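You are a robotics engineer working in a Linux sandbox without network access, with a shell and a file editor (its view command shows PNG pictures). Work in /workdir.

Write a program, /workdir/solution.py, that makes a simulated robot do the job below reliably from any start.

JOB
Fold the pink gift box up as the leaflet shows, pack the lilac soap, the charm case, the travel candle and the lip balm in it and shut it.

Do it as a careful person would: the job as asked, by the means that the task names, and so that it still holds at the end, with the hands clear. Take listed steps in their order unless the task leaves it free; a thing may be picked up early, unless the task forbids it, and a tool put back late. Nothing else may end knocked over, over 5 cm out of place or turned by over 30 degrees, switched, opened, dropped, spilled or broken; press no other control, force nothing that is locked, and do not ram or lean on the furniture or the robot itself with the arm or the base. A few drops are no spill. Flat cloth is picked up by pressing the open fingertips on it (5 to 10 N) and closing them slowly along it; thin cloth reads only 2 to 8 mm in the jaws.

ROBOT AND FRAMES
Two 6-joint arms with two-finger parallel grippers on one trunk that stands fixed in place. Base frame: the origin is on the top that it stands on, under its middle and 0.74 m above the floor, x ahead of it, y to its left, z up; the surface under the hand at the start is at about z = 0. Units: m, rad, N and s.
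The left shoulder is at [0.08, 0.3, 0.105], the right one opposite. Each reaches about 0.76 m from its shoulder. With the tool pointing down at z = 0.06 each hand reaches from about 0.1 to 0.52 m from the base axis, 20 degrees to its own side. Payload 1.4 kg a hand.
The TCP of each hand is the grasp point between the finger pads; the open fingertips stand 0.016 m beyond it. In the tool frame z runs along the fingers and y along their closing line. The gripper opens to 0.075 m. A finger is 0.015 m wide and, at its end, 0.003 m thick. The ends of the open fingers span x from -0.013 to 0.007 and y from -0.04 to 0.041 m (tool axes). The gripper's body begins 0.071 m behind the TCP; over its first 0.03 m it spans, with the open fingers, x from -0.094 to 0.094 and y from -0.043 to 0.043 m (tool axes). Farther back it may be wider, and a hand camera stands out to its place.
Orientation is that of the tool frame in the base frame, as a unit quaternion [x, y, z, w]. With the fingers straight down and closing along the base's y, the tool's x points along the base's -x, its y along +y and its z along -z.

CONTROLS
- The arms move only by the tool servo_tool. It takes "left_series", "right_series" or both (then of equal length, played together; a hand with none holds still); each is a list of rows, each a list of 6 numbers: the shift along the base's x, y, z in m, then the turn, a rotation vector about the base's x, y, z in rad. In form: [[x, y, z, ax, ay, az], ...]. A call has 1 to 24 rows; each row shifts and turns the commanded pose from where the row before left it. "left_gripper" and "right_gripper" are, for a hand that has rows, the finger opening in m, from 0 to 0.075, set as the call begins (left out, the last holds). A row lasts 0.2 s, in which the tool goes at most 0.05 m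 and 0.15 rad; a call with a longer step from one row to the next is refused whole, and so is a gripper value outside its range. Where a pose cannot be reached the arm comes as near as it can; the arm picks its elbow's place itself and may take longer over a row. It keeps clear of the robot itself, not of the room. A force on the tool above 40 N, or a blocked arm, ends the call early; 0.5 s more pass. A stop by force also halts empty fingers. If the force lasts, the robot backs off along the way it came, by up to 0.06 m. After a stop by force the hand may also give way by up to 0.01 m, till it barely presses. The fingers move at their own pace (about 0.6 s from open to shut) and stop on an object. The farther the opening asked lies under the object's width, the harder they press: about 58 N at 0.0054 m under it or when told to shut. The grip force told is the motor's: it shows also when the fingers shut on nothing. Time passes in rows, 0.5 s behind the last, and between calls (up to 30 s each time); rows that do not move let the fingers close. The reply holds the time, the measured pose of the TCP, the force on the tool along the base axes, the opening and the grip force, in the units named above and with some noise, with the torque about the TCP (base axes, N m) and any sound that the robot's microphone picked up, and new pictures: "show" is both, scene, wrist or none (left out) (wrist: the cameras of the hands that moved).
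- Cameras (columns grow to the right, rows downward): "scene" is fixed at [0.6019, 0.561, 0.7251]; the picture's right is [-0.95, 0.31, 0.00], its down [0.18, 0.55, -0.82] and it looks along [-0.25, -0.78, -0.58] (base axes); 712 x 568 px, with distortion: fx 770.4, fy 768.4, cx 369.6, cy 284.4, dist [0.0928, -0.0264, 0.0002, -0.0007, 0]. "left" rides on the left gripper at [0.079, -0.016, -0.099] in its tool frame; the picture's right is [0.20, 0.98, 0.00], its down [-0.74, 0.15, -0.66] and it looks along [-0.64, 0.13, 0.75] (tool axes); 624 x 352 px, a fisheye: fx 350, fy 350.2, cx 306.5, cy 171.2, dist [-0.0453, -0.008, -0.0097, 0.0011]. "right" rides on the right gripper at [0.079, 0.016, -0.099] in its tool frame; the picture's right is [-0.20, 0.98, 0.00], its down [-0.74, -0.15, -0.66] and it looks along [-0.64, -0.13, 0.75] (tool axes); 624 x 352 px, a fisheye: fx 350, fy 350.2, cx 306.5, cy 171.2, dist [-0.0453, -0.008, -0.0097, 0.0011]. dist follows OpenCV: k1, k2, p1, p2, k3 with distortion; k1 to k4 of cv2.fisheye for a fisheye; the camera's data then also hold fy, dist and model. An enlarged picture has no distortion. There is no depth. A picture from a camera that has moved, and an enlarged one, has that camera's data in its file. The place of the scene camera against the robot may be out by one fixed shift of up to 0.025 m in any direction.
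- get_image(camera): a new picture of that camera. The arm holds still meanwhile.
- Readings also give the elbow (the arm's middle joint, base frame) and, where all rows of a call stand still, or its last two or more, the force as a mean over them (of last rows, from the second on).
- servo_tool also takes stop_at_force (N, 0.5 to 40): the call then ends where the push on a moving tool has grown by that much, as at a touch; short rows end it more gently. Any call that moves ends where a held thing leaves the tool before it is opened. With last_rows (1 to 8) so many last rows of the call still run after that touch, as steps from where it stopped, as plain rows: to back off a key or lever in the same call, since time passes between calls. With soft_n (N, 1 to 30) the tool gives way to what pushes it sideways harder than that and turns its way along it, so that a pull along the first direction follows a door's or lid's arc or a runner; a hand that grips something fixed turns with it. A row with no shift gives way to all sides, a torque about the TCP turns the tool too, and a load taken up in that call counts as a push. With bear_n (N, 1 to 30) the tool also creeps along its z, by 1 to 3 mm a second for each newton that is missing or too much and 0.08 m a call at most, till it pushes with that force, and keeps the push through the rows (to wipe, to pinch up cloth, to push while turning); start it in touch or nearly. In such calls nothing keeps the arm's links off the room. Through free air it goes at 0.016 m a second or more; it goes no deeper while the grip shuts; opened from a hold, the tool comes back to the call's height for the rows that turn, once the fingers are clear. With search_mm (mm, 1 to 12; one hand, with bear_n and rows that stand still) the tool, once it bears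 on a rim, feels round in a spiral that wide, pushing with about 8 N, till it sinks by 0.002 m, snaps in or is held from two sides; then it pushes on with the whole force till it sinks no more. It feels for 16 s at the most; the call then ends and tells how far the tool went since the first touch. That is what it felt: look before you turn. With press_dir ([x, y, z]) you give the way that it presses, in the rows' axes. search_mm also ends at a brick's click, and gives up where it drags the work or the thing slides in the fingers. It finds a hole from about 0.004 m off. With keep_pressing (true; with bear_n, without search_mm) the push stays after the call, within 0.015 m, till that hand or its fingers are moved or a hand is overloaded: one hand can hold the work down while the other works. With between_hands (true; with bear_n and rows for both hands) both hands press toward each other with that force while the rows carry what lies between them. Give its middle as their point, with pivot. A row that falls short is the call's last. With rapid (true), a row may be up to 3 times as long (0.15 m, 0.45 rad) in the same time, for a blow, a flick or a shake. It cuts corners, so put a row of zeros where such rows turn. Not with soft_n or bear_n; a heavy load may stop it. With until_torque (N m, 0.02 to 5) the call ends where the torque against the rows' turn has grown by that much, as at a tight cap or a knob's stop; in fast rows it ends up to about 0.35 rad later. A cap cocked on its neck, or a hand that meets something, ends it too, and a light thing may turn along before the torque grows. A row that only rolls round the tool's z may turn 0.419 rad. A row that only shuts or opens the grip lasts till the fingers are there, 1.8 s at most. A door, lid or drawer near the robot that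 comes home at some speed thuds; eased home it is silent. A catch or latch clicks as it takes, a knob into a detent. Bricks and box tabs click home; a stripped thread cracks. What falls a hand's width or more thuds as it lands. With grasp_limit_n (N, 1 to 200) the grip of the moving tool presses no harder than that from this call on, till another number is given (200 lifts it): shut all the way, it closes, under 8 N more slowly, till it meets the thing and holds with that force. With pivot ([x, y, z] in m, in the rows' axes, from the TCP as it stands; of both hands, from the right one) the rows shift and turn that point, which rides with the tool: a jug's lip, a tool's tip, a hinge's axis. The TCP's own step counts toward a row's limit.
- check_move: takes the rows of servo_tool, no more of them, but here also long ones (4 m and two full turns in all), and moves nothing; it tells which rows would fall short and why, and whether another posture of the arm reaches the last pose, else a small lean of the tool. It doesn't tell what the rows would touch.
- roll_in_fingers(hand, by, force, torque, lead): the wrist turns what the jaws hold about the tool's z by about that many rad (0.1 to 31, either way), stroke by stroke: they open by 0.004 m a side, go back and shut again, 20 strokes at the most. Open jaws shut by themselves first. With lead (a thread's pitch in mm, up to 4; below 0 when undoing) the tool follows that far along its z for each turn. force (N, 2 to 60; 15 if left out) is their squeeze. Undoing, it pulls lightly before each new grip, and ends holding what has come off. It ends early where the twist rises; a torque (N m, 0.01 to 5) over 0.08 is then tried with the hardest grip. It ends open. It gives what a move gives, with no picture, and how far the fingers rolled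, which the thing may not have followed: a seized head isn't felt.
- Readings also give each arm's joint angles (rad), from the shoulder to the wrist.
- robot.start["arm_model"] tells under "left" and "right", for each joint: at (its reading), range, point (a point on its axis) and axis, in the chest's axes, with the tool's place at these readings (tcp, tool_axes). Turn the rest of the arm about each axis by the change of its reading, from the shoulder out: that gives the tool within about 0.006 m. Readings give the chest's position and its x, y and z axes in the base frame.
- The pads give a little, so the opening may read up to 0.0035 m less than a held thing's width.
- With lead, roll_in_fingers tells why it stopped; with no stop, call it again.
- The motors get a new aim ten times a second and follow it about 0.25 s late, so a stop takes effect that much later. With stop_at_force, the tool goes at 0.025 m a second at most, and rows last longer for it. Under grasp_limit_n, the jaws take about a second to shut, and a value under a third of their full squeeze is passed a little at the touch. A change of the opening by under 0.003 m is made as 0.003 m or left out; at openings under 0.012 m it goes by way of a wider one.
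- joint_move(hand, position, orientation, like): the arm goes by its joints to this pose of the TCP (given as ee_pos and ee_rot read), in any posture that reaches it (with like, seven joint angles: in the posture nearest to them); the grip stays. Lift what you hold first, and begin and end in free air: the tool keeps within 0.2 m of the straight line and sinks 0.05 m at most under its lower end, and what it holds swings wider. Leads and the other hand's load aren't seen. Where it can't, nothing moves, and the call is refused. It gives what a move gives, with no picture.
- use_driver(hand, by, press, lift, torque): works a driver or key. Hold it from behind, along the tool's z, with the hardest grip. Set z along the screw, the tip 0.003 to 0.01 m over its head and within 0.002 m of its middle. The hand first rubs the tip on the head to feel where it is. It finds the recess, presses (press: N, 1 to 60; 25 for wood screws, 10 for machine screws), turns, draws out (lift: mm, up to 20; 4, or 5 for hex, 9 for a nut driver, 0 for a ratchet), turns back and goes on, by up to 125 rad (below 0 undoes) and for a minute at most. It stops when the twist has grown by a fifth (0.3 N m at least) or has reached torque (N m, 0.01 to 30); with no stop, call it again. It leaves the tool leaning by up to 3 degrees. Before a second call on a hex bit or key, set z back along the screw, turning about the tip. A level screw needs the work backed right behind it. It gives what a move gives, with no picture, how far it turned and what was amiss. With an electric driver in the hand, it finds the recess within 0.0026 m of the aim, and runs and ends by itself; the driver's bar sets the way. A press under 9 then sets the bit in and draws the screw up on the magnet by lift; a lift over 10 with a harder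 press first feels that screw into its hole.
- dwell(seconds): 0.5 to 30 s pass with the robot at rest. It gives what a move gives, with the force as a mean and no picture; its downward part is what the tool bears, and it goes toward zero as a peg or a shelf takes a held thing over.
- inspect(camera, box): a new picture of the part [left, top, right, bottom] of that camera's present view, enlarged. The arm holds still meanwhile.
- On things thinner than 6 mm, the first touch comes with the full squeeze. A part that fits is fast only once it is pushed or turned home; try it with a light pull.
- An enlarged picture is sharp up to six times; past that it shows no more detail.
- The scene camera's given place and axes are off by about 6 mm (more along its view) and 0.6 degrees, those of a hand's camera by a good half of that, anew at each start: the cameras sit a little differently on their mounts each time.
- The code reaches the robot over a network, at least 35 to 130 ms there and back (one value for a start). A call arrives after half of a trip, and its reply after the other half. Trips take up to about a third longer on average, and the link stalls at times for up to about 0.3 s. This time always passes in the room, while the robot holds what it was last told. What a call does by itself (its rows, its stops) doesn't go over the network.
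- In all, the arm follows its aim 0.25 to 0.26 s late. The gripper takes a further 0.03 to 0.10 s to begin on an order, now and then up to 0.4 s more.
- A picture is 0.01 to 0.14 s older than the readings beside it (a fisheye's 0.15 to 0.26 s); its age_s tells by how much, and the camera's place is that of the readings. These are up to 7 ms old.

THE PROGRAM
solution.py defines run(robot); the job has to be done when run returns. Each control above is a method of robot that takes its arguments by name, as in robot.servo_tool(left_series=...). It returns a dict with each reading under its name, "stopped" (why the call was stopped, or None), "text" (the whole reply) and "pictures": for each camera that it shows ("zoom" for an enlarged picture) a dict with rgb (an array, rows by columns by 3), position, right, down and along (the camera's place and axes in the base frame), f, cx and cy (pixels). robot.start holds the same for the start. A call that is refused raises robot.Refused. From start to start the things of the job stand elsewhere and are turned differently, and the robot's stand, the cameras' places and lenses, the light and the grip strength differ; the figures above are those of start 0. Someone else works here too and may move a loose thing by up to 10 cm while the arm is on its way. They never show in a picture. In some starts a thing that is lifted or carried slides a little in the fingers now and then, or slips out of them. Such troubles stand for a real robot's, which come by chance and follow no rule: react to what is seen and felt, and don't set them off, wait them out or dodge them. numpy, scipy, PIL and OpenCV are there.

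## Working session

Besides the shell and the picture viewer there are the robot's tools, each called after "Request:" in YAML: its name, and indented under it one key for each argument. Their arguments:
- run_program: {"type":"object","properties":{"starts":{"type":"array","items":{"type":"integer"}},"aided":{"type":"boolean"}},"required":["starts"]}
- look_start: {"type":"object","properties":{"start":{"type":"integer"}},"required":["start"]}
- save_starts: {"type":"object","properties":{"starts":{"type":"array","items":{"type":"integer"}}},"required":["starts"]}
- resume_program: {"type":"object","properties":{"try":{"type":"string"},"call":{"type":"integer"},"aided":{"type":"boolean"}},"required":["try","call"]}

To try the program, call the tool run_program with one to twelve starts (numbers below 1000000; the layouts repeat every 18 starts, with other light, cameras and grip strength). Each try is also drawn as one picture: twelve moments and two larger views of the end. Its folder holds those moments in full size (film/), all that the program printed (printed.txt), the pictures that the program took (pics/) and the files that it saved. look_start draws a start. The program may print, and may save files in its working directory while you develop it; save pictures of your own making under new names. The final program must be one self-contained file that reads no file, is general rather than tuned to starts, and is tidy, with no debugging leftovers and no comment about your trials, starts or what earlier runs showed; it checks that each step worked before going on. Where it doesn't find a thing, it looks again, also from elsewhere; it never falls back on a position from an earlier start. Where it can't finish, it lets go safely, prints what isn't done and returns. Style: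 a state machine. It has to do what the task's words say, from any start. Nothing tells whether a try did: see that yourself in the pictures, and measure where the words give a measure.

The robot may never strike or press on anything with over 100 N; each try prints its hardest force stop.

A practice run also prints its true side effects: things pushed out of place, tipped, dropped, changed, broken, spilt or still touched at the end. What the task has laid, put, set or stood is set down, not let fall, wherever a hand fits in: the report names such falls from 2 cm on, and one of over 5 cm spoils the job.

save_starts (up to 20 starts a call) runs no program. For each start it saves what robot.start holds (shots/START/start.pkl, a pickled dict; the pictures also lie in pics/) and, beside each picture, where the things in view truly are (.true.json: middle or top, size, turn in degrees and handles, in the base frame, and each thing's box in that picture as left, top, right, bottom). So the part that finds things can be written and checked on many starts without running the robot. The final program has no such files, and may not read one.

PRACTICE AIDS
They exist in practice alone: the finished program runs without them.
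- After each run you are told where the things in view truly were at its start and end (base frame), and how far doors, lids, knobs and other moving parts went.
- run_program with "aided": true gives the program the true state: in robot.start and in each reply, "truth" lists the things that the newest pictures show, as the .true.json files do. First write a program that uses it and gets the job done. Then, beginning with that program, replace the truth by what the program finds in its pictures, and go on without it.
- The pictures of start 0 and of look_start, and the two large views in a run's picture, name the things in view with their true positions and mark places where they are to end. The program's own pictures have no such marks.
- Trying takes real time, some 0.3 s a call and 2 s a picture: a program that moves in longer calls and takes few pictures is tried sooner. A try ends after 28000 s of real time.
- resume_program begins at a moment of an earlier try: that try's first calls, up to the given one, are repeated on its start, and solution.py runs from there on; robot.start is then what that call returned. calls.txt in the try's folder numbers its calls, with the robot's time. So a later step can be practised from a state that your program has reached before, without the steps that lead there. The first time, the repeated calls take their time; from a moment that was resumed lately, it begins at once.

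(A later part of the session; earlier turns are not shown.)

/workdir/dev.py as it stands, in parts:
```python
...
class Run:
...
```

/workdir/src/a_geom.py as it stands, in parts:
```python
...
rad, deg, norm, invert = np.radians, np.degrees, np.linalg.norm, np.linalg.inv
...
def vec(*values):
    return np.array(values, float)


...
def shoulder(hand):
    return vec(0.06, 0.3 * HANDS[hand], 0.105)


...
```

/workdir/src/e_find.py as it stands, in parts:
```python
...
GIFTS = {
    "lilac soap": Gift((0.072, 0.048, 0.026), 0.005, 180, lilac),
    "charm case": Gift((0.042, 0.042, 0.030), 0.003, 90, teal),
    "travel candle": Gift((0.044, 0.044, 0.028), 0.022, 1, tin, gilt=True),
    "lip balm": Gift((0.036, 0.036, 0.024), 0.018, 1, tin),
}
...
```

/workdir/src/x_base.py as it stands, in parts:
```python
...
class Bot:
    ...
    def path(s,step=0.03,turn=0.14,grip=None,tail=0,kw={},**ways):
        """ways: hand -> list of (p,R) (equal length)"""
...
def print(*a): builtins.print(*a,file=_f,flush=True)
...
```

```bash
cd /workdir && cat src/gg_gifts.py
```

```text
# ---------------------------------------------------------------- handling the gifts

SEARCH = [HIGH_UP, vec(-0.3, -0.3, 1.9, 1.45, -0.6, -1.8), vec(-0.3, 0.1, 1.3, 1.5, -0.7, -1.57)]
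GRIP_HEIGHT = 0.007
HEADROOM = 0.022
BOX_LEAN = (0, 12, 26, 40)
ANY_LEAN = (-25, -12, *BOX_LEAN)


def grasp(place, lean):
    """The tool pose that grips a gift standing at a place."""
    return place @ fingertip(vec(-0.000125 * lean, 0, GRIP_HEIGHT), tool_axes(-Z, X, lean))


def above(tool):
    return pose(0.055 * Z) @ tool


def viewpoint(place, lean):
    """The tool pose over a place from which the hand's camera sees all of a gift there."""
    return pose((0.015 + 0.001 * lean) * place[:3, 0]) @ above(grasp(place, lean))


def turned(place, period):
    """The places that look the same when a thing's outline repeats every `period` degrees."""
    return [place @ pose(ORIGIN, about(Z, a)) for a in range(0, 360, max(period, 30))]


class Packer(Bench):
    """Finding the gifts and carrying them."""

    def __init__(self, robot, site):
        super().__init__(robot, site)
        self.gifts, self.spots, self.load = {}, [], None
        self.attempt, self.misses = [], []

    def scan(self, posture):
        """Pictures from high up, the arms swinging outward for as long as the table goes on."""
        views = []
        for hand in self.site.hands:
            self.pose_arms(self.site.rising[-1])
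            for swing, y in self.site.swings:
                beyond = bare_table([view for view in views if view.name == hand])
                if y and not beyond[:, HANDS[hand] * CELLS[0, :, 1] > y].any():
                    break
                self.pose_arms({hand: mirrored(hand, posture, swing)})
                views += self.glance(hand, span=0.05)
        self.pose_arms(self.site.rising[-1])
        return views

    def seek(self, names):
        """Looks for these gifts from one posture after another until they are found."""
        for posture in SEARCH:
            missing = [name for name in names if name not in self.gifts]
            if missing:
                self.note_gifts(self.scan(posture) + [self.picture("scene")], missing)
        for name in names:
            if name not in self.gifts:
                raise Trouble(f"the {name} is not to be seen")

    def sightings(self, view, name, level, crowded):
        """The sightings of a gift, but for those on another gift, which are of its label."""
        others = [place[:2, 3] for other, place in self.gifts.items() if other != name]
        return [(misfit, place) for misfit, place in GIFTS[name].sightings(view, level, crowded)
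                if all(norm(place[:2, 3] - other) > 0.025 for other in others)]

    def note_gifts(self, views, names, in_box=False):
        """Takes the most trustworthy sighting of each gift."""
        for view in views:
            self.tracker.correct(view)
        for name in names:
            found = [(misfit + 0.12 * norm(place[:2, 3] - view.eye[:2]), place) for view in views
                     for misfit, place in self.sightings(view, name, CARD * in_box, in_box)
                     if not in_box or self.by_box(place)]
            if found:
                self.gifts[name] = min(found, key=lambda sighting: sighting[0])[1]

    def by_box(self, place):
        return norm(place[:3, 3] - self.box.centre) < 0.1

    def easiest(self, hand, places, lean, limits=repeat(1)):
        """The ease of the easiest grasp at these places, each with its limit, and its place."""
        def ease(place, limit):
            tool = grasp(place, lean)
            return (min(limit, self.arms.ease(hand, tool, above(tool), viewpoint(place, lean)))
                    * 0.4 ** sum(near(tool, miss, 0.02, 10) for miss in self.misses))

        return max(((ease(place, limit), place) for place, limit in zip(places, limits)),
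                   key=lambda option: option[0])

    def finger_room(self, name, place):
        """How far other things are from the two sides by which a gift is gripped."""
        half = GIFTS[name].width / 2
        sides = apply(place, np.array([(x, y, 0) for x in (-0.012, 0) for y in (-half, half)]))
        things = self.obstacles(name)
        return norm((things[things[:, 2] > 0.012] - sides[:, None])[..., :2], axis=2).min(initial=1)

    def plan(self, name, targets, leans):
        """The easiest way to take a gift to one of the targets: ease, hand, lean, from, to."""
        sources, plans = turned(self.gifts[name], GIFTS[name].period), []
        limits = [0.02 + 5 * self.finger_room(name, place) for place in sources]
        for hand in self.site.hands:
            for lean in leans:
                first, source = self.easiest(hand, sources, lean, limits)
                second, target = self.easiest(hand, targets, lean)
                merit = min(first, second, 0.25 - 0.001 * abs(lean - 12)) + 0.01 * first
                plans.append((merit, hand, lean, source, target))
        return max(plans, key=lambda plan: plan[0])

    def sight(self, view, name, place, tolerance):
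        """Where a picture shows a gift that ought to be near a place, or None."""
        found = [(misfit + norm((seen - place)[:3, 3]), seen)
                 for misfit, seen in self.sightings(view, name, place[2, 3], crowded=True)
                 if norm((seen - place)[:3, 3]) < tolerance]
        if not found:
            return None
        seen, period = min(found, key=lambda sighting: sighting[0])[1], GIFTS[name].period
        spin = bearing(seen[:, 0]) - bearing(place[:, 0])
        return seen @ pose(ORIGIN, about(Z, -period * round(spin / period)))

    def hover(self, name, targets, leans):
        """Brings a hand over a gift, looking again until the gift is right under it."""
        for _ in range(4):
            merit, hand, lean, source, target = self.plan(name, targets, leans)
            if merit < 0:
                raise Trouble(f"the {name} is out of reach")
            self.attempt = [grasp(source, lean)]
            self.make_way(hand)
            self.arms.travel({hand: viewpoint(source, lean)}, {hand: OPEN}, self.clearance(), 1)
            view = self.picture(hand)
            seen = self.sight(view, name, source, 0.13)
            if seen is None:
                break
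            self.gifts[name] = seen
            if near(seen, source, 0.022, 15):
                return view, lean, seen, target
        del self.gifts[name]
        raise Trouble(f"the {name} is not where it was seen")

    def pick(self, view, name, lean, source):
        """Feels for the ground beside a gift, which tells how far off it was seen, and grips it."""
        hand, gift, tool = view.name, GIFTS[name], grasp(source, lean)
        play = np.clip(self.finger_room(name, source) - 0.002, 0.01, 0.024)
        self.arms.move(hand, pose(0.045 * Z) @ tool, gift.width + play)
        level = self.arms.lower(hand, pose(-GRIP_HEIGHT * Z) @ tool)
        if level > gift.height - 0.003:
            raise Trouble(f"the fingers do not get down beside the {name}")
        if self.by_box(source):
            # The hand may rest on a wall instead.
            source = pose(max(0.0, level - 0.004) * Z) @ source
        else:
            ray = apply(source, 0.7 * gift.height * Z) - view.eye
            error = level - 0.001 - 0.006 * abs(np.sin(rad(lean)))
            source = pose((*error * ray[:2] / ray[2], level)) @ source
        self.arms.move(hand, grasp(source, lean))
        self.arms.settle({hand: grasp(source, lean)})
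        self.arms.grip({hand: 0})
        self.load = name, hand, lean, source
        del self.gifts[name]
        self.check_load()

    def carry(self, name, targets, leans):
        """Takes a gift to one of the targets; unless it is seen there, it counts as missing."""
        view, lean, source, target = self.hover(name, targets, leans)
        hand = view.name
        self.pick(view, name, lean, source)
        self.ferry(target)
        self.check_load()
        if self.arms.lower(hand, grasp(target, lean)) > HEADROOM:
            raise Trouble(f"something lies where the {name} is to go")
        self.unload()
        self.arms.move(hand, viewpoint(target, lean), OPEN, rest=2)
        if self.sight(self.picture(hand), name, target, 0.05) is not None:
            self.gifts[name] = target

    def check_load(self):
        name, hand, *_ = self.load
        if abs(self.arms.width(hand) - GIFTS[name].width) > 0.007:
            raise Trouble(f"the {name} is not held square")

    def obstacles(self, name):
        """Points on the edges of the box and on the tops of all other gifts."""
        rings = [apply(place, GIFTS[other].rings[0])
                 for other, place in self.gifts.items() if other != name]
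        tops = [part for ring in rings for part in np.linspace(ring, np.roll(ring, 1, 0), 6)]
        return np.vstack([self.box.rim()[0], *tops])

    def ferry(self, target):
        """Takes the load to over a target: level, over the table, and low where nothing stands."""
        name, hand, lean, source = self.load
        first, last = self.arms.joints(hand), self.arms.solve(hand, grasp(target, lean))
        path, obstacles = [], self.obstacles(name)
        for share in (0, *shares(1.1 * self.arms.rows_needed(hand, first, last, 0.03))):
            tool = self.tracker.tool(hand, first + share * (last - first))
            place = tool @ invert(grasp(np.eye(4), lean))
            outward, spot = self.site.outward, place[:3, 3] * (1, 1, 0)
            limit = max(self.site.edge - 0.04, blend(source, target, share)[:3, 3] @ outward)
            place = pose(spot - max(0.0, spot @ outward - limit) * outward,
                         about(Z, bearing(place[:, 1]) - 90))
            gaps = obstacles - np.vstack([apply(place, GIFTS[name].rings[1]),
                                          apply(grasp(place, lean), HAND_HULL)])[:, None]
            lift = (HEADROOM + max(0.0, source[2, 3])
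                    + gaps[norm(gaps[..., :2], axis=2) < 0.04, 2].max(initial=0.018))
            tool = pose(lift * Z) @ grasp(place, lean)
            path.append((self.arms.passing if 0 < share < 1 else self.arms.nearest)(hand, tool))
        self.arms.play({hand: path}, pace=0.045, rest=1)

    def unload(self):
        name, hand, *_ = self.load
        self.load = None
        self.arms.grip({hand: min(OPEN, max(self.arms.width(hand), GIFTS[name].width) + 0.01)})
        self.rise(hand, height=0.055)
```

```bash
cd /workdir && sed -n 400,679p src/h_job.py
```

```text
                   flat.placed(flat.place @ motion(vec(0, 0, 0, 0, rad(6), 0), 0.068 * X)))
        self.slide_on({hand: edge}, self.box.folded({"tuck": 20}))
        self.guide(flat)
        self.clamp({hand: edge}, flat.folded({"tuck": 25, "back": 4}))
        flat = flat.placed(self.site.tucking)
        lifted = self.reachable(hand, edge, flat.folded({"lid": 8, "back": 64}),
                                range(30, -10, -5), 0)
        self.guide(flat.folded({"tuck": 95, "back": 1}), lifted)
        self.guide(flat.folded({"tuck": 48, "lid": 2, "back": 22}))
        self.release(hand)
        self.release(holder)
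        self.tracker.expect(flat.folded({"tuck": 44, "lid": 1, "back": 17}), ["back", "tuck"],
                            [{"lid": 19, "back": 3}])
        self.look()
        return "fold_tuck"

    def fold_wing(self):
        due = [name for name in WINGS if self.box.angles[name] < 50]
        if not due:
            return "crease_wings"
        name, s, hand, station = self.next_flap(due)
        if self.shift_box(station, WALL_GRIPS, 0.03, 10):
            return "fold_wing"
        grips = {hand: edge_grip(name, 0.028, X, -0.015, 20)}
        shape = self.box.folded({name: max(20, self.box.angles[name])})
        self.make_way(hand)
        self.slide_on(grips, shape, sink=0.006)
        self.clamp(grips, shape)
        self.guide(shape.placed(moved(station, -0.02, 0, 12 * s)).folded({name: 135}))
        self.guide(shape.placed(station).folded({name: 75}))
        self.release(hand)
        self.tracker.expect(self.box.folded({name: 67}), [name])
        self.look()
        return "fold_wing"

    def crease_wings(self):
        """Both hands iron the wings flat on the lid, so that they spring back to upright."""
        if min(self.box.angles[name] for name in WINGS) > 82:
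            return "pack"
        if self.shift_box(self.site.ironing, WALL_GRIPS, 0.04, 12):
            return "crease_wings"
        opening, flat = 0.036, self.box.folded({"back": 0, "lid": 0})

        def finger(hand, box, inward, height):
            spot = vec(-0.181, -HANDS[hand] * (0.087 - inward), height)
            axes = box.place[:3, :3] @ about(X, 22 * HANDS[hand]) @ tool_axes(-Z, X, 10)
            return fingertip(apply(box.frames["lid"], spot), axes, HANDS[hand] * opening / 2)

        self.arms.travel({hand: finger(hand, self.box, -0.032, 0.06) for hand in HANDS},
                         dict.fromkeys(HANDS, opening), self.clearance())
        for *where, squeeze, load in (
                (self.box, -0.028, 0.021, 0, 0), (self.box, -0.003, 0.021, 1.8, 0),
                (flat, 0, 0.021, 2, 0), (flat, 0.01, 0.017, 4.5, 2), (flat, 0.025, 0, 4, 7)):
            self.arms.play({hand: [self.arms.solve(hand, finger(hand, *where),
                                                   squeeze * s * flat.place[:3, 1] - load * Z)]
                            for hand, s in HANDS.items()}, pace=0.015)
        self.rise(*HANDS, height=0.07)
        self.tracker.expect(self.box.folded(dict.fromkeys(WINGS, 89)), WINGS)
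        self.look()
        return "crease_wings"

    def pack(self):
        if self.shift_box(self.site.packing, WALL_GRIPS, 0.035, 10):
            return "pack"
        self.gifts = {name: place for name, place in self.gifts.items() if not self.by_box(place)}
        self.note_gifts(self.views, GIFTS, in_box=True)
        self.seek(GIFTS)
        if all(self.lies_in(name, FLOOR) for name in GIFTS):
            self.packed = list(GIFTS)
            return "raise_lid"
        self.packed = [name for name in GIFTS if self.lies_in(name, ZONES[name])]
        due = [name for name in GIFTS if name not in self.packed]
        targets = turned(self.box.place @ lying(*SLOTS[due[0]]), 180)
        if self.plan(due[0], targets, BOX_LEAN)[0] < 0.02:
            self.park(due[0])
        else:
            self.carry(due[0], targets, BOX_LEAN)
        self.tracker.expect(self.box)
        self.look()
        return "pack"

    def lies_in(self, name, zone):
        outline = apply(invert(self.box.place) @ self.gifts[name], GIFTS[name].rings[1])[:, :2]
        excess = max((zone[0] - outline).max(), (outline - zone[1]).max())
        return excess < (0.003 if name in self.packed else 0)

    def poke(self, hand, point, pitch, force=ORIGIN, opening=0.0):
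        """Joint aims for the lower fingertip at a point; each hand has its own end of the box."""
        along = vec(-HANDS[hand] * np.cos(rad(pitch)), 0, -np.sin(rad(pitch)))
        axes = about(Z, self.site.slants[hand]) @ tool_axes(along, Y, 12)
        tool = fingertip(point, axes, HANDS[hand] * opening / 2)
        return self.arms.solve(hand, self.box.place @ tool, self.box.place[:3, :3] @ force)

    def raise_lid(self):
        """The right fingertip swings back wall and lid up; the left hand steadies the box."""
        def push(back, lid, pitch, radius):
            frame = Box(np.eye(4), {"back": back, "lid": lid}).frames["lid"]
            return self.poke("right", apply(frame, vec(-0.109 - radius, 0, -CARD)), pitch,
                             0.14 / max(radius, 0.04) * frame[:3, 2])

        def lead(*points):
            self.arms.play({"left": [self.poke("left", vec(x, 0, z), pitch)
                                     for x, z, pitch in points]}, {"left": 0}, rest=1)

        if self.shift_box(self.site.closing, WALL_GRIPS):
            return "raise_lid"
        self.take("left", front_grip(Y), 0.022)
        self.guide(self.box.placed(self.site.closing))
        self.pose_arms({"right": self.site.lookout("right", self.box)})
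        self.glance("right")
        under = [self.poke("right", vec(x, 0, 0.012), 25) for x in (-0.28, -0.24, -0.2)]
        self.arms.play({"right": self.arms.route("right", under[0], self.clearance())},
                       {"right": 0}, 0.048)
        lid = self.box.angles["lid"]
        if lid < 15:
            self.arms.play({"right": under + [push(back, 5, 18, 0.085)
                                              for back in (20, 35, 50, 65, 80, 90)]}, pace=0.025)
            self.arms.play({"right": [push(70, 0, 18, 0.085)]})
            swing = [push(90, *step) for step in (
                (5, 18, 0.09), (20, 25, 0.09), (35, 35, 0.085), (50, 45, 0.08))]
        else:
            # A creased lid gives way before the back wall does, so the push begins low down.
            swing = under + [push(*step) for step in (
                (45, lid, 18, 0.024), (60, lid + 5, 18, 0.022), (75, lid + 10, 25, 0.022),
                (88, 50, 35, 0.022), (88, 52, 42, 0.055))]
        self.release("left", 0.022)
        self.arms.play({"left": [self.poke("left", vec(0.1, 0, 0.07), 65)]})
        lead((0.1, 0.04, 40), (0.068, 0.028, 35))
        # A slanting finger meets the lid sooner.
        swing.append(push(90, 60 + self.site.slants["right"] / 6, 50, 0.075))
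        self.arms.play({"right": swing}, pace=0.02)
        lead((0.115, 0.05, 40), (0.115, 0.13, 55))
        self.tracker.expect(self.box.folded({"back": 91, "lid": 55}),
                            shapes=[{"lid": angle} for angle in range(49, 65, 3)])
        return "tuck_in"

    def lid_angle(self):
        """How far the lid is over the box, told by its flap's edge against the dark inside."""
        tuck = np.clip(self.box.angles["tuck"], 42, 65)
        view, = self.glance("left")
        edge = np.linspace((-0.267, -0.05, -CARD / 2), (-0.267, 0.05, -CARD / 2), 25)

        def contrast(lid):
            frame = self.box.folded({"back": 91, "lid": lid - 3, "tuck": tuck}).frames["tuck"]
            flap, beyond = view.read(view.light, view.project(
                apply(frame, np.array([edge + 0.002 * X, edge - 0.002 * X]))))
            return np.sum((flap - beyond) / (flap + beyond + 20))

        lid = max(np.arange(45, 71, 0.5), key=contrast)
        if not self.box_seen or contrast(lid) < 3:
            raise Trouble("the lid is not over the box")
        return lid

    def tuck_in(self):
        """One left finger folds the flap in behind the front, and the other then shuts the lid.

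        The right hand backs the box meanwhile.
        """
        opening = 0.04

        def push(lid, tuck, pitch, force, gap=0.0):
            frame = Box(np.eye(4), {"back": 88, "lid": lid, "tuck": tuck}).frames["tuck"]
            return self.poke("left", apply(frame, vec(-0.2533, 0, -CARD / 2 - gap)), pitch,
                             force * (frame[:3, 2] - 0.2 * Z), opening)

        def steady(force):
            return self.poke("right", vec(-0.07, 0, 0.032), 25, force * X)

        lid = self.lid_angle()
        self.arms.play({"left": [push(lid, 45, 55, 0, 0.025), push(lid + 5, 60, 55, 1.5)]},
                       {"left": opening}, 0.02)
        self.arms.play({"right": [self.poke("right", vec(x, 0, z), pitch) for x, z, pitch in (
            (-0.05, 0.09, 40), (-0.1, 0.09, 30), (-0.1, 0.032, 25))] + [steady(1)]}, pace=0.025)
        steps = [(push(*step), step[-1]) for step in (
            (66, 80, 45, 4), (68, 104, 40, 5.7), (74, 104, 40, 5.7), (81, 102, 45, 5))]
        steps += [(self.poke("left", vec(x, 0, z), pitch, vec(-force, 0, -load), opening), force)
                  for x, z, pitch, force, load in (
                      (0.05, 0.05, 65, 4.5, 2), (0.054, 0.05, 80, 3, 2.5), (0.066, 0.052, 88, 0, 2),
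                      (0.078, 0.05, 90, 0, 2.5), (0.078, 0.043, 90, 0, 4))]
        for aim, force in steps:
            self.arms.play({"left": [aim], "right": [steady(max(1, force))]}, pace=0.012,
                           may_slip=True)
        self.rise("left")
        self.release("right", 0)
        self.tracker.expect(self.box.folded(LID_SHAPES[-1]), shapes=LID_SHAPES)
        self.look()
        return "check_lid"

    def press_home(self):
        """Two fingertips press the lid flush with the front wall, and feel that it gets there."""
        spot = fingertip(vec(0.0575, 0, 0.0445), tool_axes(vec(0.08, 0, -1), about(Z, -12) @ X))
        tool = self.box.place @ spot
        self.make_way("left")
        self.arms.travel({"left": pose(0.025 * Z) @ tool}, {"left": 0.02}, self.clearance())
        self.arms.settle({"left": pose(0.025 * Z) @ tool})
        self.arms.play({"left": [self.arms.solve("left", tool, -force * Z) for force in (0, 18)]},
                       pace=0.012, rest=3)
        height = (self.arms.tool("left") - tool)[2, 3]
        self.rise("left", height=0.07)
        self.arms.play({"left": [self.poke("left", vec(0.115, 0, 0.13), 55)]}, {"left": 0}, rest=1)
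        self.flush = height < 0.008 and not self.gifts_show(self.picture("left"))
        self.pose_arms({"left": self.site.lookout("left", self.box)})
        self.tracker.expect(self.box, shapes=LID_SHAPES)
        self.look()
        return "check_lid"

    def gifts_show(self, view):
        """Whether a picture shows the gifts' colours inside the box."""
        inside = np.moveaxis(np.mgrid[-0.06:0.06:0.002, -0.085:0.085:0.002, 0.02:1][..., 0], 0, -1)
        return view.read((lilac(view) | teal(view)).astype(np.float32),
                         view.project(apply(self.box.place, inside))).sum() > 40

    def check_lid(self):
        if self.box.angles["back"] + self.box.angles["lid"] < 155:
            self.flush = False
            return "raise_lid"
        if any(map(self.gifts_show, self.views)):
            self.tracker.expect(self.box.folded(LID_SHAPES[0]), shapes=LID_SHAPES[:-1])
            self.look()
            return "check_lid"
        return "done" if self.flush else "press_home"

    def let_go(self):
        """Sets down what is carried, frees the hands and lifts them clear."""
        if self.load:
            _, hand, lean, source = self.load
            if self.arms.width(hand) > 0.015:
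                if not near(self.arms.tool(hand), grasp(source, lean), 0.02, 10):
                    self.ferry(source)
                self.arms.lower(hand, grasp(source, lean))
                self.unload()
            self.load = None
        for hand in list(self.grips):
            self.release(hand, 0.03)
        self.rise(*HANDS, height=0.06)

    def recover(self):
        """Lets go, finds the box anew and goes back to the start of the step that failed."""
        state = RESTARTS.get(self.failed, self.failed)
        self.misses, self.attempt = self.misses + self.attempt, []
        self.let_go()
        if state != "survey":
            box = Box(lying(*self.box.centre[:2], self.box.heading), self.rested)
            self.tracker.expect(box, *DOUBTS.get(state, ()))
            self.look()
        return state

    def step(self):
        try:
            return getattr(self, self.state)()
        except (Trouble, self.robot.Refused) as trouble:
            self.trouble = trouble
            if self.state != "recover":
                self.failed = self.state
            return "recover"

    def give_up(self):
        state, reason = self.state, "no progress"
        if state in ("recover", self.failed):
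            state, reason = self.failed, self.trouble
        missing = ", ".join(name for name in GIFTS if name not in self.packed) or "none"
        print(f"Not done: the box is not shut. Stopped at '{state.replace('_', ' ')}' ({reason}). "
              f"Gifts not packed: {missing}.")
        for _ in range(3):
            try:
                return self.let_go()
            except (Trouble, self.robot.Refused):
                continue

    def work(self):
        while self.state != "done":
            self.visits[self.state] += 1
            if self.visits[self.state] > PATIENCE.get(self.state, 12):
                return self.give_up()
            self.state = self.step()


def run(robot):
    side = open_side(View("scene", robot.start["pictures"]["scene"]))
    Job(Mirror(robot) if side == "left" else robot, Corner() if side else Site()).work()
```

```bash
cd /workdir && cat src/y_truth.py | head -20; ./out 078 94 | grep -v "look" | tail -32 | head -24
```

```text
np.set_printoptions(precision=4,suppress=True,linewidth=190)
NAMES={'front wall':'front','wall top':'top','inner wall':'inner','back wall':'back','lid':'lid','lid flap':'tuck'}
for _a,_t in (('right','+'),('left','-')): NAMES.update({_a+' side':'side'+_t,_a+' front ear':'front ear'+_t,_a+' back ear':'back ear'+_t,_a+' lid wing':'wing'+_t})
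SHORT={n:(''.join(w[0] for w in n.split())+n[-1] if n[-1] in '+-' else n[:2]) for n in CREASES}
def mirtruth(things):
    o=[]
    for t in things:
        t=dict(t); t['name']=' '.join(OTHER.get(w,w) for w in t['name'].split())
        for k in ('centre','pivot','top'):
            if k in t: t[k]=[t[k][0],-t[k][1],t[k][2]]
        if 'axis' in t: t['axis']=[-t['axis'][0],t['axis'][1],-t['axis'][2]]
        if 'yaw' in t: t['yaw']=wrap(180-t['yaw'])
        o.append(t)
    return o
class DevMirror(Mirror):
    def __init__(s,r): super().__init__(r); s.start={**r.start,'truth':mirtruth(r.start.get('truth') or [])}
    def reflect(s,r):
        r=super().reflect(r); r['truth']=mirtruth(r.get('truth') or [])
        for h in HANDS: r[h+'_wrist_force']=s.FLIP*r[h+'_wrist_force']
        return r
== fold_tuck 583 t878 (366,-379,2) h-58 fr=89 to=83 in=96 s+89 fe+90 be+86 s-89 fe-90 be-90
== fold_tuck 607 t922 (345,-258,2) h-42 ba=17 tu=43 be+86 be-90
== fold_wing 607 t922 (345,-258,2) h-42 ba=17 tu=43 be+86 be-90
== fold_wing 622 t948 (278,-460,2) h-148 ba=17 tu=43 be+86 be-90
== fold_wing 637 t975 (268,-459,2) h-149 ba=16 tu=42 be+86 be-90 w-67
== fold_wing 651 t997 (338,-476,2) h89 ba=16 tu=42 be+86 be-90 w-67
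== fold_wing 663 t1016 (346,-472,2) h89 ba=15 tu=42 be+86 w+67 be-90 w-67
== crease_wings 663 t1016 (346,-472,2) h89 ba=15 tu=42 be+86 w+67 be-90 w-67
== crease_wings 677 t1040 (161,-74,2) h141 ba=16 tu=42 be+86 w+67 be-90 w-67
== crease_wings 688 t1056 (161,-70,2) h146 ba=15 tu=42 be+86 w+88 be-90 w-90
== pack 688 t1056 (161,-70,2) h146 ba=15 tu=42 be+86 w+88 be-90 w-90
== pack 703 t1081 (249,-76,2) h121 ba=15 tu=42 be+86 w+88 be-90 w-90
  . gifts lilac [-8, 1] charm [-5, -2] trave [-1, -2] lip b [-8, 2]
== recover 706 t1089 (249,-75,2) h121 ba=15 tu=42 be+86 w+88 be-90 w-90
!! TROUBLE the lilac soap is out of reach ['pack', 'carry', 'carry', 'hover']
   706  (249,-75,2) h121 ba=15 tu=42 be+86 w+88 be-90 w-90 | w 75.1 74.7 F [0, 0, 0] [0, 0, 2]
== pack 712 t1099 (249,-76,2) h121 ba=15 tu=42 be+86 w+88 be-90 w-90
  . gifts lilac [-22, -10] charm [-5, -2] trave [-1, -2] lip b [-8, 2]
== recover 712 t1099 (249,-76,2) h121 ba=15 tu=42 be+86 w+88 be-90 w-90
!! TROUBLE there is no place to put the lilac soap aside ['pack', 'park']
   712  (249,-76,2) h121 ba=15 tu=42 be+86 w+88 be-90 w-90 | w 75.1 74.7 F [0, 1, -1] [0, 0, 1]
== pack 718 t1103 (249,-76,2) h121 ba=16 tu=42 be+86 w+88 be-90 w-90
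  . gifts lilac [-22, -10] charm [-5, -2] trave [-1, -2] lip b [-8, 2]
== recover 718 t1103 (249,-76,2) h121 ba=16 tu=42 be+86 w+88 be-90 w-90
```

```bash
cd /workdir && sed -i '1a def wrap(a): return (a+180)%360-180' src/y_truth.py && sed -n 1,125p src/h_job.py
```

```text
# ---------------------------------------------------------------- the job

FRONT, LID = ["front", "top", "inner"], ["back", "lid", "tuck"]
WINGS = ["wing+", "wing-"]
SIDE_GRIPS = [edge_grip(name, 0.033, s * X, 0, 15) for name in SIDES.values() for s in (1, -1)]
WALL_GRIPS = SIDE_GRIPS + [front_grip(Y), front_grip(-Y)]

# How far each ear is overbent. The ear of the side that no hand holds while the front is
# rolled is bent less, so that it springs against the front wall.
EARS = {"back ear+": 175, "front ear+": 135, "back ear-": 175, "front ear-": 175}

# The angles that the locked front wall holds.
LOCKED = {"top": 86, "inner": 94, "side+": 89.5, "side-": 89.5, "front ear+": 90, "front ear-": 90}

# The shapes in which the front and the lid can come to rest, from open to shut.
FRONT_SHAPES = [
    {**dict(zip(FRONT, angles)), "side+": 69, "side-": 69, "front ear+": 68, "front ear-": 80}
    for angles in ((0, 0, 0), (42, 0, 0), (50, 20, 15), (50, 33, 35), (51, 40, 63))
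] + [{**LOCKED, "front": 89.3}]
LID_SHAPES = [dict(zip(LID, angles)) for angles in (
    (17, 1, 44), (46, 3, 44), (46, 25, 44), (48, 38, 40), (48, 40, 60), (50, 49, 40), (50, 49, 60),
    (88, 92, 86))]

# Each gift's place in the box: x, y and heading.
SLOTS = {"lilac soap": (-0.005, 0.05, 0), "charm case": (0.015, -0.052, 90),
         "travel candle": (-0.035, -0.01, 0), "lip balm": (0.019, -0.0035, 90)}

# Corners of the floor that the lid's flaps leave free, and of each gift's share of it.
FLOOR = (-0.066, -0.083), (0.046, 0.082)
ZONES = {"lilac soap": ((-0.06, 0.016), (0.046, 0.082)),
         "charm case": ((-0.016, -0.083), (0.046, -0.025)),
         "travel candle": ((-0.066, -0.045), (-0.005, 0.02)), "lip balm": FLOOR}

# Where to start again after trouble in a state, if not at that state itself.
RESTARTS = {"clear_table": "survey", "centre_blank": "survey", "fold_side": "lift_sides",
            "raise_front": "check_front", "roll_front": "check_front", "scoop_front": "check_front",
            "pinch_front": "check_front", "lock_front": "check_front",
            "crease_wings": "fold_wing",
            "raise_lid": "check_lid", "tuck_in": "check_lid", "press_home": "check_lid"}

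# What is in doubt at such a new start: the creases, and the shapes that the box may have.
DOUBTS = {"lift_sides": (SIDES.values(), []), "fold_ear": (EARS, []),
          "check_front": ([], FRONT_SHAPES), "fold_tuck": (LID, []),
          "fold_wing": (WINGS, []), "check_lid": ([], LID_SHAPES)}

# How often a state may be entered, where that is not twelve times.
PATIENCE = {"clear_table": 20, "overhang": 28, "fold_ear": 18, "raise_front": 16, "pack": 28}


def springs_to(angle):
    """The angle at which a crease comes to rest after it has been bent so far."""
    return 0.533 * (angle - 9) + 2


class Job(Packer):
    """The states. Each looks whether its work is done, does one piece of it if not, and
    gives the name of the state that comes next."""

    def __init__(self, robot, site):
        super().__init__(robot, site)
        self.overview, self.packed, self.flush = [], [], False
        self.state, self.failed, self.trouble, self.visits = "survey", None, None, Counter()

    def survey(self):
        for postures in self.site.rising:
            self.pose_arms(postures)
        views = [self.picture("scene")]
        self.tracker.locate(views)
        self.tracker.observe(views, 0.03, 8)
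        self.overview, self.gifts = self.scan(HIGH_UP), {}
        self.note_gifts(views + self.overview, GIFTS)
        self.spots = free_spots(self.overview)
        self.site.measure(self.overview)
        return "clear_table"

    def clear_table(self):
        self.seek(GIFTS)
        for name in GIFTS:
            if self.site.aside(self.gifts[name][:3, 3]) < 0:
                self.park(name, relay=True)
                return "clear_table"
        return "centre_blank"

    def park(self, name, relay=False):
        """Carries a gift out of the work area, or else relays it to the hand that can."""
        here = self.gifts[name][:3, 3]
        others = [place[:3, 3] for other, place in self.gifts.items() if other != name]
        spots = [spot for spot in (*self.spots, self.box.centre + CARD / 2 * Z)
                 if all(norm(spot - other) > self.site.spacing for other in others)]
        aside = [spot for spot in spots if self.site.aside(spot) > 0.02]
        aside.sort(key=lambda spot: self.site.berth(spot) + 0.1 * norm(spot - here))
        midway = [spot for spot in spots if relay and norm(spot - here) > 0.06]
        midway.sort(key=lambda spot: norm(spot - self.site.middle))
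        for spot in aside[:20] + midway[:1]:
            hand, period = self.site.hand_for(spot), GIFTS[name].period
            targets = [place for place in turned(pose(spot), 45) if self.site.aside(spot) < 0
                       or self.easiest(hand, turned(place, period), self.site.stretch)[0] > 0.1]
            if targets and self.plan(name, targets, ANY_LEAN)[0] > 0.01:
                return self.carry(name, targets, ANY_LEAN)
        raise Trouble(f"there is no place to put the {name} aside")

    def centre_blank(self):
        middle = apply(self.box.place, -0.045 * X)
        if abs(middle - self.site.middle)[1] < 0.09:
            return "calibrate"
        hand, spot = self.site.hand_for(middle), middle + max(0.0, 0.24 - middle[0]) * X
        self.make_way(hand)
        self.drag({hand: spot}, pose((self.site.middle - spot) * (1, 1.1, 0)) @ self.box.place)
        self.look()
        return "centre_blank"

    def calibrate(self):
        """Learns the arms' errors from pictures of the blank in several postures."""
        self.look()
        for hand in HANDS:
            self.make_way(hand)
            for posture in self.site.calibration[hand]:
                self.pose_arms({hand: posture})
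                self.glance(hand)
        for view in self.overview:
            self.tracker.correct(view)
        self.site.measure(self.overview)
        return "overhang"

    def flat_sides(self):
```

```bash
cd /workdir && sed -n 1,175p src/ff_site.py
```

```text
# ---------------------------------------------------------------- where the work is done
# Postures are those of the left arm, unless they are listed by hand.

UPRIGHT = vec(0, -0.35, 1.55, 1.45, 0, 0)
HIGH_UP = vec(0, -0.35, 1.55, 1.45, -0.7, -1.57)
LOOKOUT = vec(-0.2, -0.03, 1.85, 1.15, -1.03, -1.7)
STAND_BY = vec(-0.05, 0.1, 1.65, 1.2, 0, 0)
FOLDED = vec(0, -0.52, 1.8, 1.47, 0, 0)
CALIBRATION = np.array([(-0.45, 0.4, 1.55, 1.2, -0.5, -1.2), (0.2, 0.1, 2.25, 1.3, -1.25, -1.65),
                        (0.15, -0.2, 2.4, 1.1, -1.2, -0.45), (-1, -0.05, 1.95, 1.2, 0.05, 1.8),
                        (-0.9, 0.2, 1.7, 1.2, 0.35, 0.6)])
SIDES = {"left": "side+", "right": "side-"}


def mirrored(hand, posture, swing=0.0):
    """A posture for either arm, swung outward about the shoulder."""
    return (posture + vec(swing, 0, 0, 0, 0, 0)) * vec(HANDS[hand], 1, 1, 1, *[HANDS[hand]] * 2)


def edge_grip(name, radius, camera_side, offset, lean):
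    """A grip across a flap's free edge: the flap, and the tool's pose on the flat blank."""
    panel = PANELS[name]
    return name, pose(panel.hinge + radius * panel.outward + offset * camera_side,
                      tool_axes(-panel.outward, camera_side, lean))


def front_grip(camera_side):
    """A grip from above on the locked front wall."""
    return "base", fingertip(vec(0.0634, 0, 0.016), tool_axes(-Z, camera_side, 15))


def centred(point, heading):
    """The place at which the blank's middle lies at a point."""
    return moved(lying(*point[:2], heading), 0.04)


class Site:
    """The robot faces the table's edge squarely, and both hands work between the arms."""

    # The hands that can go anywhere, and the way to the table's free edge.
    hands, outward = list(HANDS), X
    # Where the blank is looked at, and where it is turned.
    middle, pivot = vec(0.26, 0, 0), vec(0.25, 0, 0)
    # The box's places for the steps, and how far from them the holding hand may take it over.
    raising = rolling = lying(0.265, 0, 66)
    tipping = tucking = lying(0.27, 0.08, 108)
    ironing, packing, closing = lying(0.15, 0, 180), lying(0.27, 0.085, 95), lying(0.28, 0.09, 95)
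    leeway = 0.15, 72
    # How far apart gifts are put aside, and how far a hand may have to lean to get them back.
    spacing, stretch = 0.1, 26
    # The hand that folds each flap, and the box's place for that.
    folding = {"side+": ("left", lying(0.29, 0, 0)), "side-": ("right", lying(0.29, 0, 0)),
               "wing+": ("right", ironing), "wing-": ("left", ironing)}
    # Hand and grip for the front wall and for the lid's flap, while that is folded.
    tuck_grips = {"left": front_grip(Y), "right": edge_grip("tuck", 0.027, Y, 0, 25)}
    # How far each hand is turned aside while the lid is shut.
    slants = {"left": 0, "right": 0}

    rising = [{hand: mirrored(hand, posture) for hand in HANDS} for posture in (UPRIGHT, HIGH_UP)]
    stand_by = {hand: mirrored(hand, STAND_BY) for hand in HANDS}
    calibration = {hand: mirrored(hand, CALIBRATION) for hand in HANDS}
    # The swings of a scan, each with how far aside the table has to go on for it.
    swings = (0, 0), (0.65, 0.33), (1.3, 0.5), (1.85, 0.7)

    def __init__(self):
        self.edge, self.fences = None, [(vec(0.87, 0, 0.5), 0.035)]

    def measure(self, views):
        """Notes the table's free edge, and fences off what lies beyond its two ends."""
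        self.edge = table_end(views, self.pivot, self.outward)
        low, high = CELLS[0, bare_table(views).sum(0) > 25, 1][[0, -1]]
        self.fences[1:] = (Y, -low), (-Y, high)

    def lookout(self, hand, box):
        return mirrored(hand, LOOKOUT)

    def in_the_way(self, hand, tool):
        return HANDS[hand] * tool[1, 3] < 0.04

    def hand_for(self, point):
        return min(self.hands, key=lambda hand: norm(point - shoulder(hand)))

    def aside(self, point):
        """How far a point is outside the work area."""
        return abs(point[1]) - 0.45

    def berth(self, point):
        """How far a point is from the best places for putting a gift aside."""
        return norm((point[0] - 0.22, abs(point[1]) - 0.55))

    def overhang(self, sides):
        """For flat sides: where the blank is gripped, by which grips, and where it goes then."""
        grips = {hand: edge_grip(name, 0.033, -X, -0.088, 22)
                 for hand, name in SIDES.items() if name in sides}
        return lying(self.edge - 0.022, 0, 0), grips, lying(0.3, 0, 0)

    def slide_to(self, box, place):
        """How far toward a place the blank is slid in one go."""
        swing = np.clip(deg(difference(box.place, place)[5]), -60, 60)
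        return centred(self.pivot, box.heading + swing) if abs(swing) > 35 else place

    def way(self, box, place):
        """The stages by which the box goes to a place."""
        return box.stages(box.placed(place))


class Corner(Site):
    """The robot stands aslant in a corner, and the leaflet hems its left arm in.

    The right hand does all that one hand can do. For the rest it brings the box toward the
    left hand, which reaches through between the mast and the leaflet.
    """

    hands, outward = ["right"], about(Z, 225) @ X
    middle, pivot = vec(0.31, -0.3, 0), vec(0.33, -0.39, 0)
    raising, rolling = lying(0.21, -0.174, 89), lying(0.2, -0.128, 59)
    tipping, tucking = lying(0.355, -0.372, 303), lying(0.335, -0.252, 319)
    ironing = lying(0.154, -0.071, 142)
    packing = closing = lying(0.243, -0.08, 120)
    leeway = 0.035, 12
    spacing, stretch = 0.074, 40
    tuck_grips = {"right": front_grip(-Y), "left": edge_grip("tuck", 0.027, Y, 0, 25)}
    slants = {"left": 0, "right": -26}
    folding = {"side+": ("right", lying(0.377, -0.436, 28)),
               "side-": ("right", lying(0.335, -0.535, -85)),
               "wing+": ("right", lying(0.34, -0.465, 90)),
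               "wing-": ("right", lying(0.27, -0.453, 212))}

    rising = [{"left": mirrored("left", FOLDED, swing), "right": mirrored("right", posture)}
              for swing, posture in ((0, UPRIGHT), (-1.1, HIGH_UP))]
    stand_by = {"left": rising[-1]["left"], "right": mirrored("right", STAND_BY, 1)}
    calibration = {
        "left": vec((-1.3, -0.4, 1.6, 1.05, -0.3, -1.55), (-1.05, 0.15, 2.2, -0.3, -0.65, -1.7),
                    (-1.65, 0.45, 1.5, 1, 1, 0.85), (-1.5, 0.6, 1.35, 1.1, 0.95, 1.7),
                    (-1.05, 0.5, 1.2, 1.1, 0, 1.6)),
        "right": vec((-0.45, -0.25, 2.1, 0.95, 0, -1.65), (1.15, -0.05, 2.2, 1.25, -1.15, -1.35),
                     (0.85, -0.25, 1.85, 1.25, -0.25, 1.75), (-0.1, 0.45, 1.4, 1.25, 0.45, 1.65),
                     (-1.35, -0.25, 2.4, 1.2, 1, 1.3))}
    swings = (0, 0), (-0.65, 0), (0.5, 0), (0.9, 0), *Site.swings[2:]

    def __init__(self):
        super().__init__()
        self.depth, self.fences = None, []

    def measure(self, views):
        """Notes the table's free edge, and fences off the leaflet, which leans back."""
        self.edge = table_end(views, self.pivot, self.outward)
        self.depth = table_end(views, vec(0.23, -0.23, 0), -self.outward)
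        self.fences[:] = [(0.89 * self.outward + 0.45 * Z, 0.89 * self.depth)]
        if self.depth < 0.19:
            raise Trouble("the leaflet leaves too little room")

    def lookout(self, hand, box):
        offset = box.corners().mean(0) - shoulder(hand)
        if hand == "right":
            return vec(rad(min(bearing(offset), 47)) - 0.85, -0.52, 1.98, 1.28, 0.8, 1.58)
        return vec(-1, 0.2, 1.3, 1.06, -0.6, -1.3) if norm(offset) < 0.73 else self.stand_by[hand]

    def in_the_way(self, hand, tool):
        return hand == "right"

    def aside(self, point):
        return norm((point - shoulder("right"))[:2]) - 0.535

    def berth(self, point):
        return norm(point - vec(0.6, -0.3, 0))

    def overhang(self, sides):
        name, s = ("side-", -1) if "side-" in sides else ("side+", 1)
        middle = (self.edge - 0.072) * self.outward + 0.62 * np.cross(Z, self.outward)
        place = lying(*middle[:2], 172 - 97 * s) @ pose(0.02 * X)
        grips = {"right": edge_grip(name, 0.033, s * X, -0.088, 5)}
        return place, grips, pose(-0.06 * self.outward) @ place

    def slide_to(self, box, place):
```

```bash
cd /workdir && for s in 40 94 22 58; do ./out 078 $s | grep -v look | head -22 | cut -c1-170; echo; done; cat tmp/pk.py | head -30
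```

```text
#### 078_start40
== survey 1 t1 (279,-375,2) h-108 
  . gifts lilac [1, -1] charm [0, 0] trave [2, 5] lip b [5, 1]
== clear_table 18 t27 (279,-375,2) h-108 
  . pick r 12 level -2
  . put lilac [-8, -2] [ 0.28 -0.37] [ -2. -42.]
== clear_table 37 t51 (278,-375,2) h-108 
  . pick r 40 level 3
  . put lilac [-23, 1] [ 0.62 -0.37] [-107.  302.]
== clear_table 56 t75 (279,-375,2) h-108 
  . pick r 0 level -2
  . put charm [-3, 2] [ 0.28 -0.37] [-17.  56.]
== clear_table 75 t102 (278,-375,2) h-108 
  . pick r 40 level 3
  . put charm [-18, -1] [ 0.6  -0.45] [-48. 397.]
== clear_table 94 t129 (279,-375,2) h-108 
  . pick r 40 level 0
  . put trave [-10, 5] [ 0.58 -0.52] [ 90. 348.]
== clear_table 113 t151 (279,-375,2) h-108 
  . pick r 40 level 2
  . put lip b [-4, 0] [ 0.58 -0.6 ] [104. 357.]
== clear_table 131 t174 (279,-375,2) h-108 

#### 078_start94
== survey 1 t1 (279,-375,2) h-108 
  . gifts lilac [2, -1] charm [2, 1] trave [-2, 0] lip b [-1, 0]
== clear_table 18 t25 (279,-375,2) h-108 
  . pick r 12 level 5
  . put lilac [-2, -1] [ 0.28 -0.38] [  4. -50.]
== clear_table 37 t48 (278,-375,2) h-108 
  . pick r 40 level 5
  . put lilac [1, 2] [ 0.62 -0.35] [-121.  270.]
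== clear_table 55 t69 (281,-373,2) h-108 
  . pick r 0 level 4
  . put charm [1, -1] [ 0.28 -0.38] [-11.  48.]
== clear_table 74 t95 (281,-373,2) h-108 
  . pick r 40 level 6
  . put charm [15, -4] [ 0.62 -0.42] [-71. 380.]
== clear_table 95 t122 (281,-373,2) h-108 
  . pick r 40 level 8
  . put trave [-3, 1] [ 0.6 -0.5] [ 58. 356.]
== clear_table 114 t142 (281,-373,2) h-108 
== recover 126 t155 (281,-373,2) h-108 
!! TROUBLE the lip balm is not held square ['clear_table', 'park', 'carry', 'carry', 'pick', 'pick', 'check_load']
   126  (281,-373,2) h-108  | w 75.1 0.0 F [-1, 0, 0] [0, 0, -1]

#### 078_start22
== survey 1 t1 (279,-375,2) h-108 
  . gifts lilac [3, -1] charm [2, 0] trave [-1, -1] lip b [1, 1]
== clear_table 18 t27 (279,-375,2) h-108 
  . pick r 12 level -0
  . put lilac [3, 0] [ 0.28 -0.38] [  7. -53.]
== clear_table 37 t51 (278,-375,2) h-108 
  . pick r 40 level 3
  . put lilac [1, -1] [ 0.62 -0.32] [-148.  263.]
== clear_table 56 t76 (280,-375,2) h-108 
  . pick r 0 level -1
  . put charm [6, 2] [ 0.28 -0.38] [-10.  46.]
== clear_table 76 t104 (279,-375,2) h-108 
  . pick r 40 level 3
  . put charm [2, -1] [ 0.62 -0.4 ] [-97. 387.]
== clear_table 95 t131 (279,-375,2) h-108 
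  . pick r 40 level 1
  . put trave [10, 1] [ 0.6  -0.48] [ 36. 337.]
== clear_table 114 t154 (279,-375,2) h-108 
  . pick r 40 level 2
  . put lip b [9, -10] [ 0.58 -0.55] [ 51. 327.]
== clear_table 134 t180 (279,-375,2) h-108 

#### 078_start58
== survey 1 t1 (279,-375,2) h-108 
  . gifts lilac [1, 1] charm [0, 1] trave [1, 7] lip b [3, 4]
== clear_table 18 t25 (279,-375,2) h-108 
  . pick r 12 level -0
  . put lilac [-3, 1] [ 0.28 -0.37] [  1. -48.]
== clear_table 37 t48 (278,-375,2) h-108 
  . pick r 40 level 3
  . put lilac [-5, -2] [ 0.62 -0.32] [-151.  269.]
== clear_table 56 t70 (279,-375,2) h-108 
  . pick r 0 level -1
  . put charm [1, 3] [ 0.28 -0.37] [-16.  51.]
== clear_table 75 t96 (279,-375,2) h-108 
  . pick r 40 level 3
  . put charm [-8, 1] [ 0.62 -0.4 ] [-98. 398.]
== clear_table 94 t121 (279,-375,2) h-108 
  . pick r 40 level 2
  . put trave [0, 6] [ 0.6  -0.48] [ 38. 348.]
== clear_table 112 t142 (279,-375,2) h-108 
  . pick r 40 level 4
  . put lip b [3, -3] [ 0.58 -0.55] [ 55. 335.]
== clear_table 131 t165 (279,-375,2) h-108 

# pick errors: gift centre in the (estimated) tool frame just before/after the grip
import sys; sys.path.insert(0,'/workdir')
from dev import *
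for d in sorted(glob.glob('/workdir/runs/'+sys.argv[1]+'*')):
    R=Run(d.split('/')[-1]); T={}; prev=None; t=Tracker()
    for n,name,k,x in R.L['log']:
        T.update({q['name']:q for q in x.get('truth',[]) if q['name'] in GIFTS})
        for l in R.L['looks']:
            if l['n']>=n: t.errors=l['errors']; break
        fn=[f for f,_ in x['where']]
        if name=='servo_tool':
            h=[h for h in HANDS if h+'_series' in k][0]
            tool=t.tool(h,inverse(h,pose(x[h+'_ee_pos'],Rotation.from_quat(x[h+'_ee_rot']).as_matrix())))
            if 'pick' in fn and 'grip' in fn:
                tl,TT=prev; tip=apply(tl,TIP*Z); g=min(TT,key=lambda g:norm(tip-TT[g]['centre'])); lean=deg(np.arcsin(-tl[2,0]))
                A=about(Z,bearing(tl[:,1])-90); e=A.T@(vec(*TT[g]['centre'])-tip); e2=A.T@(vec(*T[g]['centre'])-apply(tool,TIP*Z))
                print(d[-7:],n,fn[3] if fn[3]!='step' else fn[4],g[:5],'lean %.0f r %.2f'%(lean,norm((tip-shoulder(h))[:2])),'gift-tip',(e[:2]*1e3).round(),'after',(e2[:2]*1e3).round(),'tipz %.0f w %.0f'%(tip[2]*1e3,x[h+'_grip_width']*1e3))
            prev=tool,dict(T)
```

```bash
cd /workdir && cat > tmp/gm.py <<'EOF'
# true moves of gifts
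import sys; sys.path.insert(0,'/workdir')
from dev import *
for r in sys.argv[1:]:
  for d in sorted(glob.glob('/workdir/runs/'+r+'*')):
    R=Run(d.split('/')[-1]); T={}
    for n,name,k,x in R.L['log']:
        fn=[f for f,_ in x['where']]
        for q in x.get('truth',[]):
            if q['name'] in GIFTS:
                c=vec(*q['centre'])
                if q['name'] in T and norm(c-T[q['name']][1])>0.015 and not {'ferry','lower'}&set(fn):
                    print(d[-11:],T[q['name']][0],n,q['name'][:5],T[q['name']][1].round(3),c.round(3),'r %.3f'%norm((c-shoulder('right'))[:2]),fn[3:])
                T[q['name']]=n,c
EOF
python3 tmp/gm.py 078_start40 078_start94 078_start22 078_start58 | cut -c1-200; grep -il "moved\|someone" runs/078_start94/*.txt; cat runs/078_start94/out.txt | tail -30 | cut -c1-400
```

```text
078_start40 615 616 lilac [ 0.648 -0.376  0.013] [ 0.695 -0.393  0.013] r 0.642 ['step', 'pack', 'carry', 'carry', 'pick', 'pick', 'move', 'play']
078_start94 125 126 lip b [ 0.28  -0.601  0.012] [ 0.303 -0.564  0.012] r 0.359 ['step', 'clear_table', 'park', 'carry', 'carry', 'pick', 'pick', 'grip', 'play']
078_start94 704 705 lilac [ 0.625 -0.346  0.013] [ 0.668 -0.316  0.013] r 0.608 ['step', 'pack', 'carry', 'carry', 'hover', 'travel', 'play']
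078_start22 957 958 lilac [ 0.19  -0.088  0.017] [ 0.203 -0.103  0.016] r 0.243 ['step', 'raise_lid', 'guide', 'play']
078_start22 957 958 charm [ 0.267 -0.021  0.018] [ 0.28  -0.037  0.018] r 0.343 ['step', 'raise_lid', 'guide', 'play']
078_start22 957 958 trave [ 0.26  -0.091  0.018] [ 0.273 -0.107  0.017] r 0.287 ['step', 'raise_lid', 'guide', 'play']
078_start22 957 958 lip b [ 0.222 -0.033  0.015] [ 0.235 -0.049  0.015] r 0.306 ['step', 'raise_lid', 'guide', 'play']
078_start22 1150 1151 lilac [ 0.202 -0.11   0.016] [ 0.214 -0.135  0.016] r 0.226 ['step', 'raise_lid', 'lead', 'play']
078_start22 1150 1151 charm [ 0.281 -0.048  0.018] [ 0.293 -0.072  0.018] r 0.326 ['step', 'raise_lid', 'lead', 'play']
078_start22 1150 1151 trave [ 0.269 -0.108  0.017] [ 0.282 -0.132  0.017] r 0.278 ['step', 'raise_lid', 'lead', 'play']
078_start22 1150 1151 lip b [ 0.239 -0.065  0.015] [ 0.251 -0.09   0.015] r 0.284 ['step', 'raise_lid', 'lead', 'play']
078_start58 1044 1045 charm [ 0.27  -0.031  0.018] [ 0.282 -0.041  0.018] r 0.341 ['step', 'raise_lid', 'guide', 'play']
078_start58 1044 1045 trave [ 0.264 -0.098  0.018] [ 0.275 -0.109  0.017] r 0.288 ['step', 'raise_lid', 'guide', 'play']
078_start58 1081 1082 trave [ 0.267 -0.095  0.018] [ 0.273 -0.109  0.017] r 0.286 ['step', 'raise_lid', 'guide', 'play']
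  . look 677 lr q0.71 -6 -0 +0.7
== crease_wings 677 t1040 (161,-74,2) h141 ba=16 tu=42 be+86 w+67 be-90 w-67
  . look 688 lr q0.77 -7 -2 +0.4
== crease_wings 688 t1056 (161,-70,2) h146 ba=15 tu=42 be+86 w+88 be-90 w-90
== pack 688 t1056 (161,-70,2) h146 ba=15 tu=42 be+86 w+88 be-90 w-90
  . look 703 lr q0.79 -4 +0 +0.5
== pack 703 t1081 (249,-76,2) h121 ba=15 tu=42 be+86 w+88 be-90 w-90
  . gifts lilac [-8, 1] charm [-5, -2] trave [-1, -2] lip b [-8, 2]
== recover 706 t1089 (249,-75,2) h121 ba=15 tu=42 be+86 w+88 be-90 w-90
!! TROUBLE the lilac soap is out of reach ['pack', 'carry', 'carry', 'hover']
   706  (249,-75,2) h121 ba=15 tu=42 be+86 w+88 be-90 w-90 | w 75.1 74.7 F [0, 0, 0] [0, 0, 2]
  . look 712 lr q0.82 -5 +2 +0.5
== pack 712 t1099 (249,-76,2) h121 ba=15 tu=42 be+86 w+88 be-90 w-90
  . gifts lilac [-22, -10] charm [-5, -2] trave [-1, -2] lip b [-8, 2]
== recover 712 t1099 (249,-76,2) h121 ba=15 tu=42 be+86 w+88 be-90 w-90
!! TROUBLE there is no place to put the lilac soap aside ['pack', 'park']
   712  (249,-76,2) h121 ba=15 tu=42 be+86 w+88 be-90 w-90 | w 75.1 74.7 F [0, 1, -1] [0, 0, 1]
  . look 718 lr q0.79 -5 +2 +0.5
== pack 718 t1103 (249,-76,2) h121 ba=16 tu=42 be+86 w+88 be-90 w-90
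  . gifts lilac [-22, -10] charm [-5, -2] trave [-1, -2] lip b [-8, 2]
== recover 718 t1103 (249,-76,2) h121 ba=16 tu=42 be+86 w+88 be-90 w-90
!! TROUBLE there is no place to put the lilac soap aside ['pack', 'park']
   718  (249,-76,2) h121 ba=16 tu=42 be+86 w+88 be-90 w-90 | w 75.1 74.7 F [1, 0, 0] [0, -2, 1]
  . look 724 lr q0.78 -5 +2 +0.6
== pack 724 t1108 (249,-76,2) h121 ba=16 tu=42 be+86 w+88 be-90 w-90
  . gifts lilac [-22, -10] charm [-5, -2] trave [-1, -2] lip b [-8, 2]
== recover 724 t1108 (249,-76,2) h121 ba=16 tu=42 be+86 w+88 be-90 w-90
!! TROUBLE there is no place to put the lilac soap aside ['pack', 'park']
   724  (249,-76,2) h121 ba=16 tu=42 be+86 w+88 be-90 w-90 | w 75.1 74.7 F [1, -1, 1] [1, -1, 1]
== END recover 725 t1108 (249,-76,2) h121 ba=16 tu=42 be+86 w+88 be-90 w-90
```

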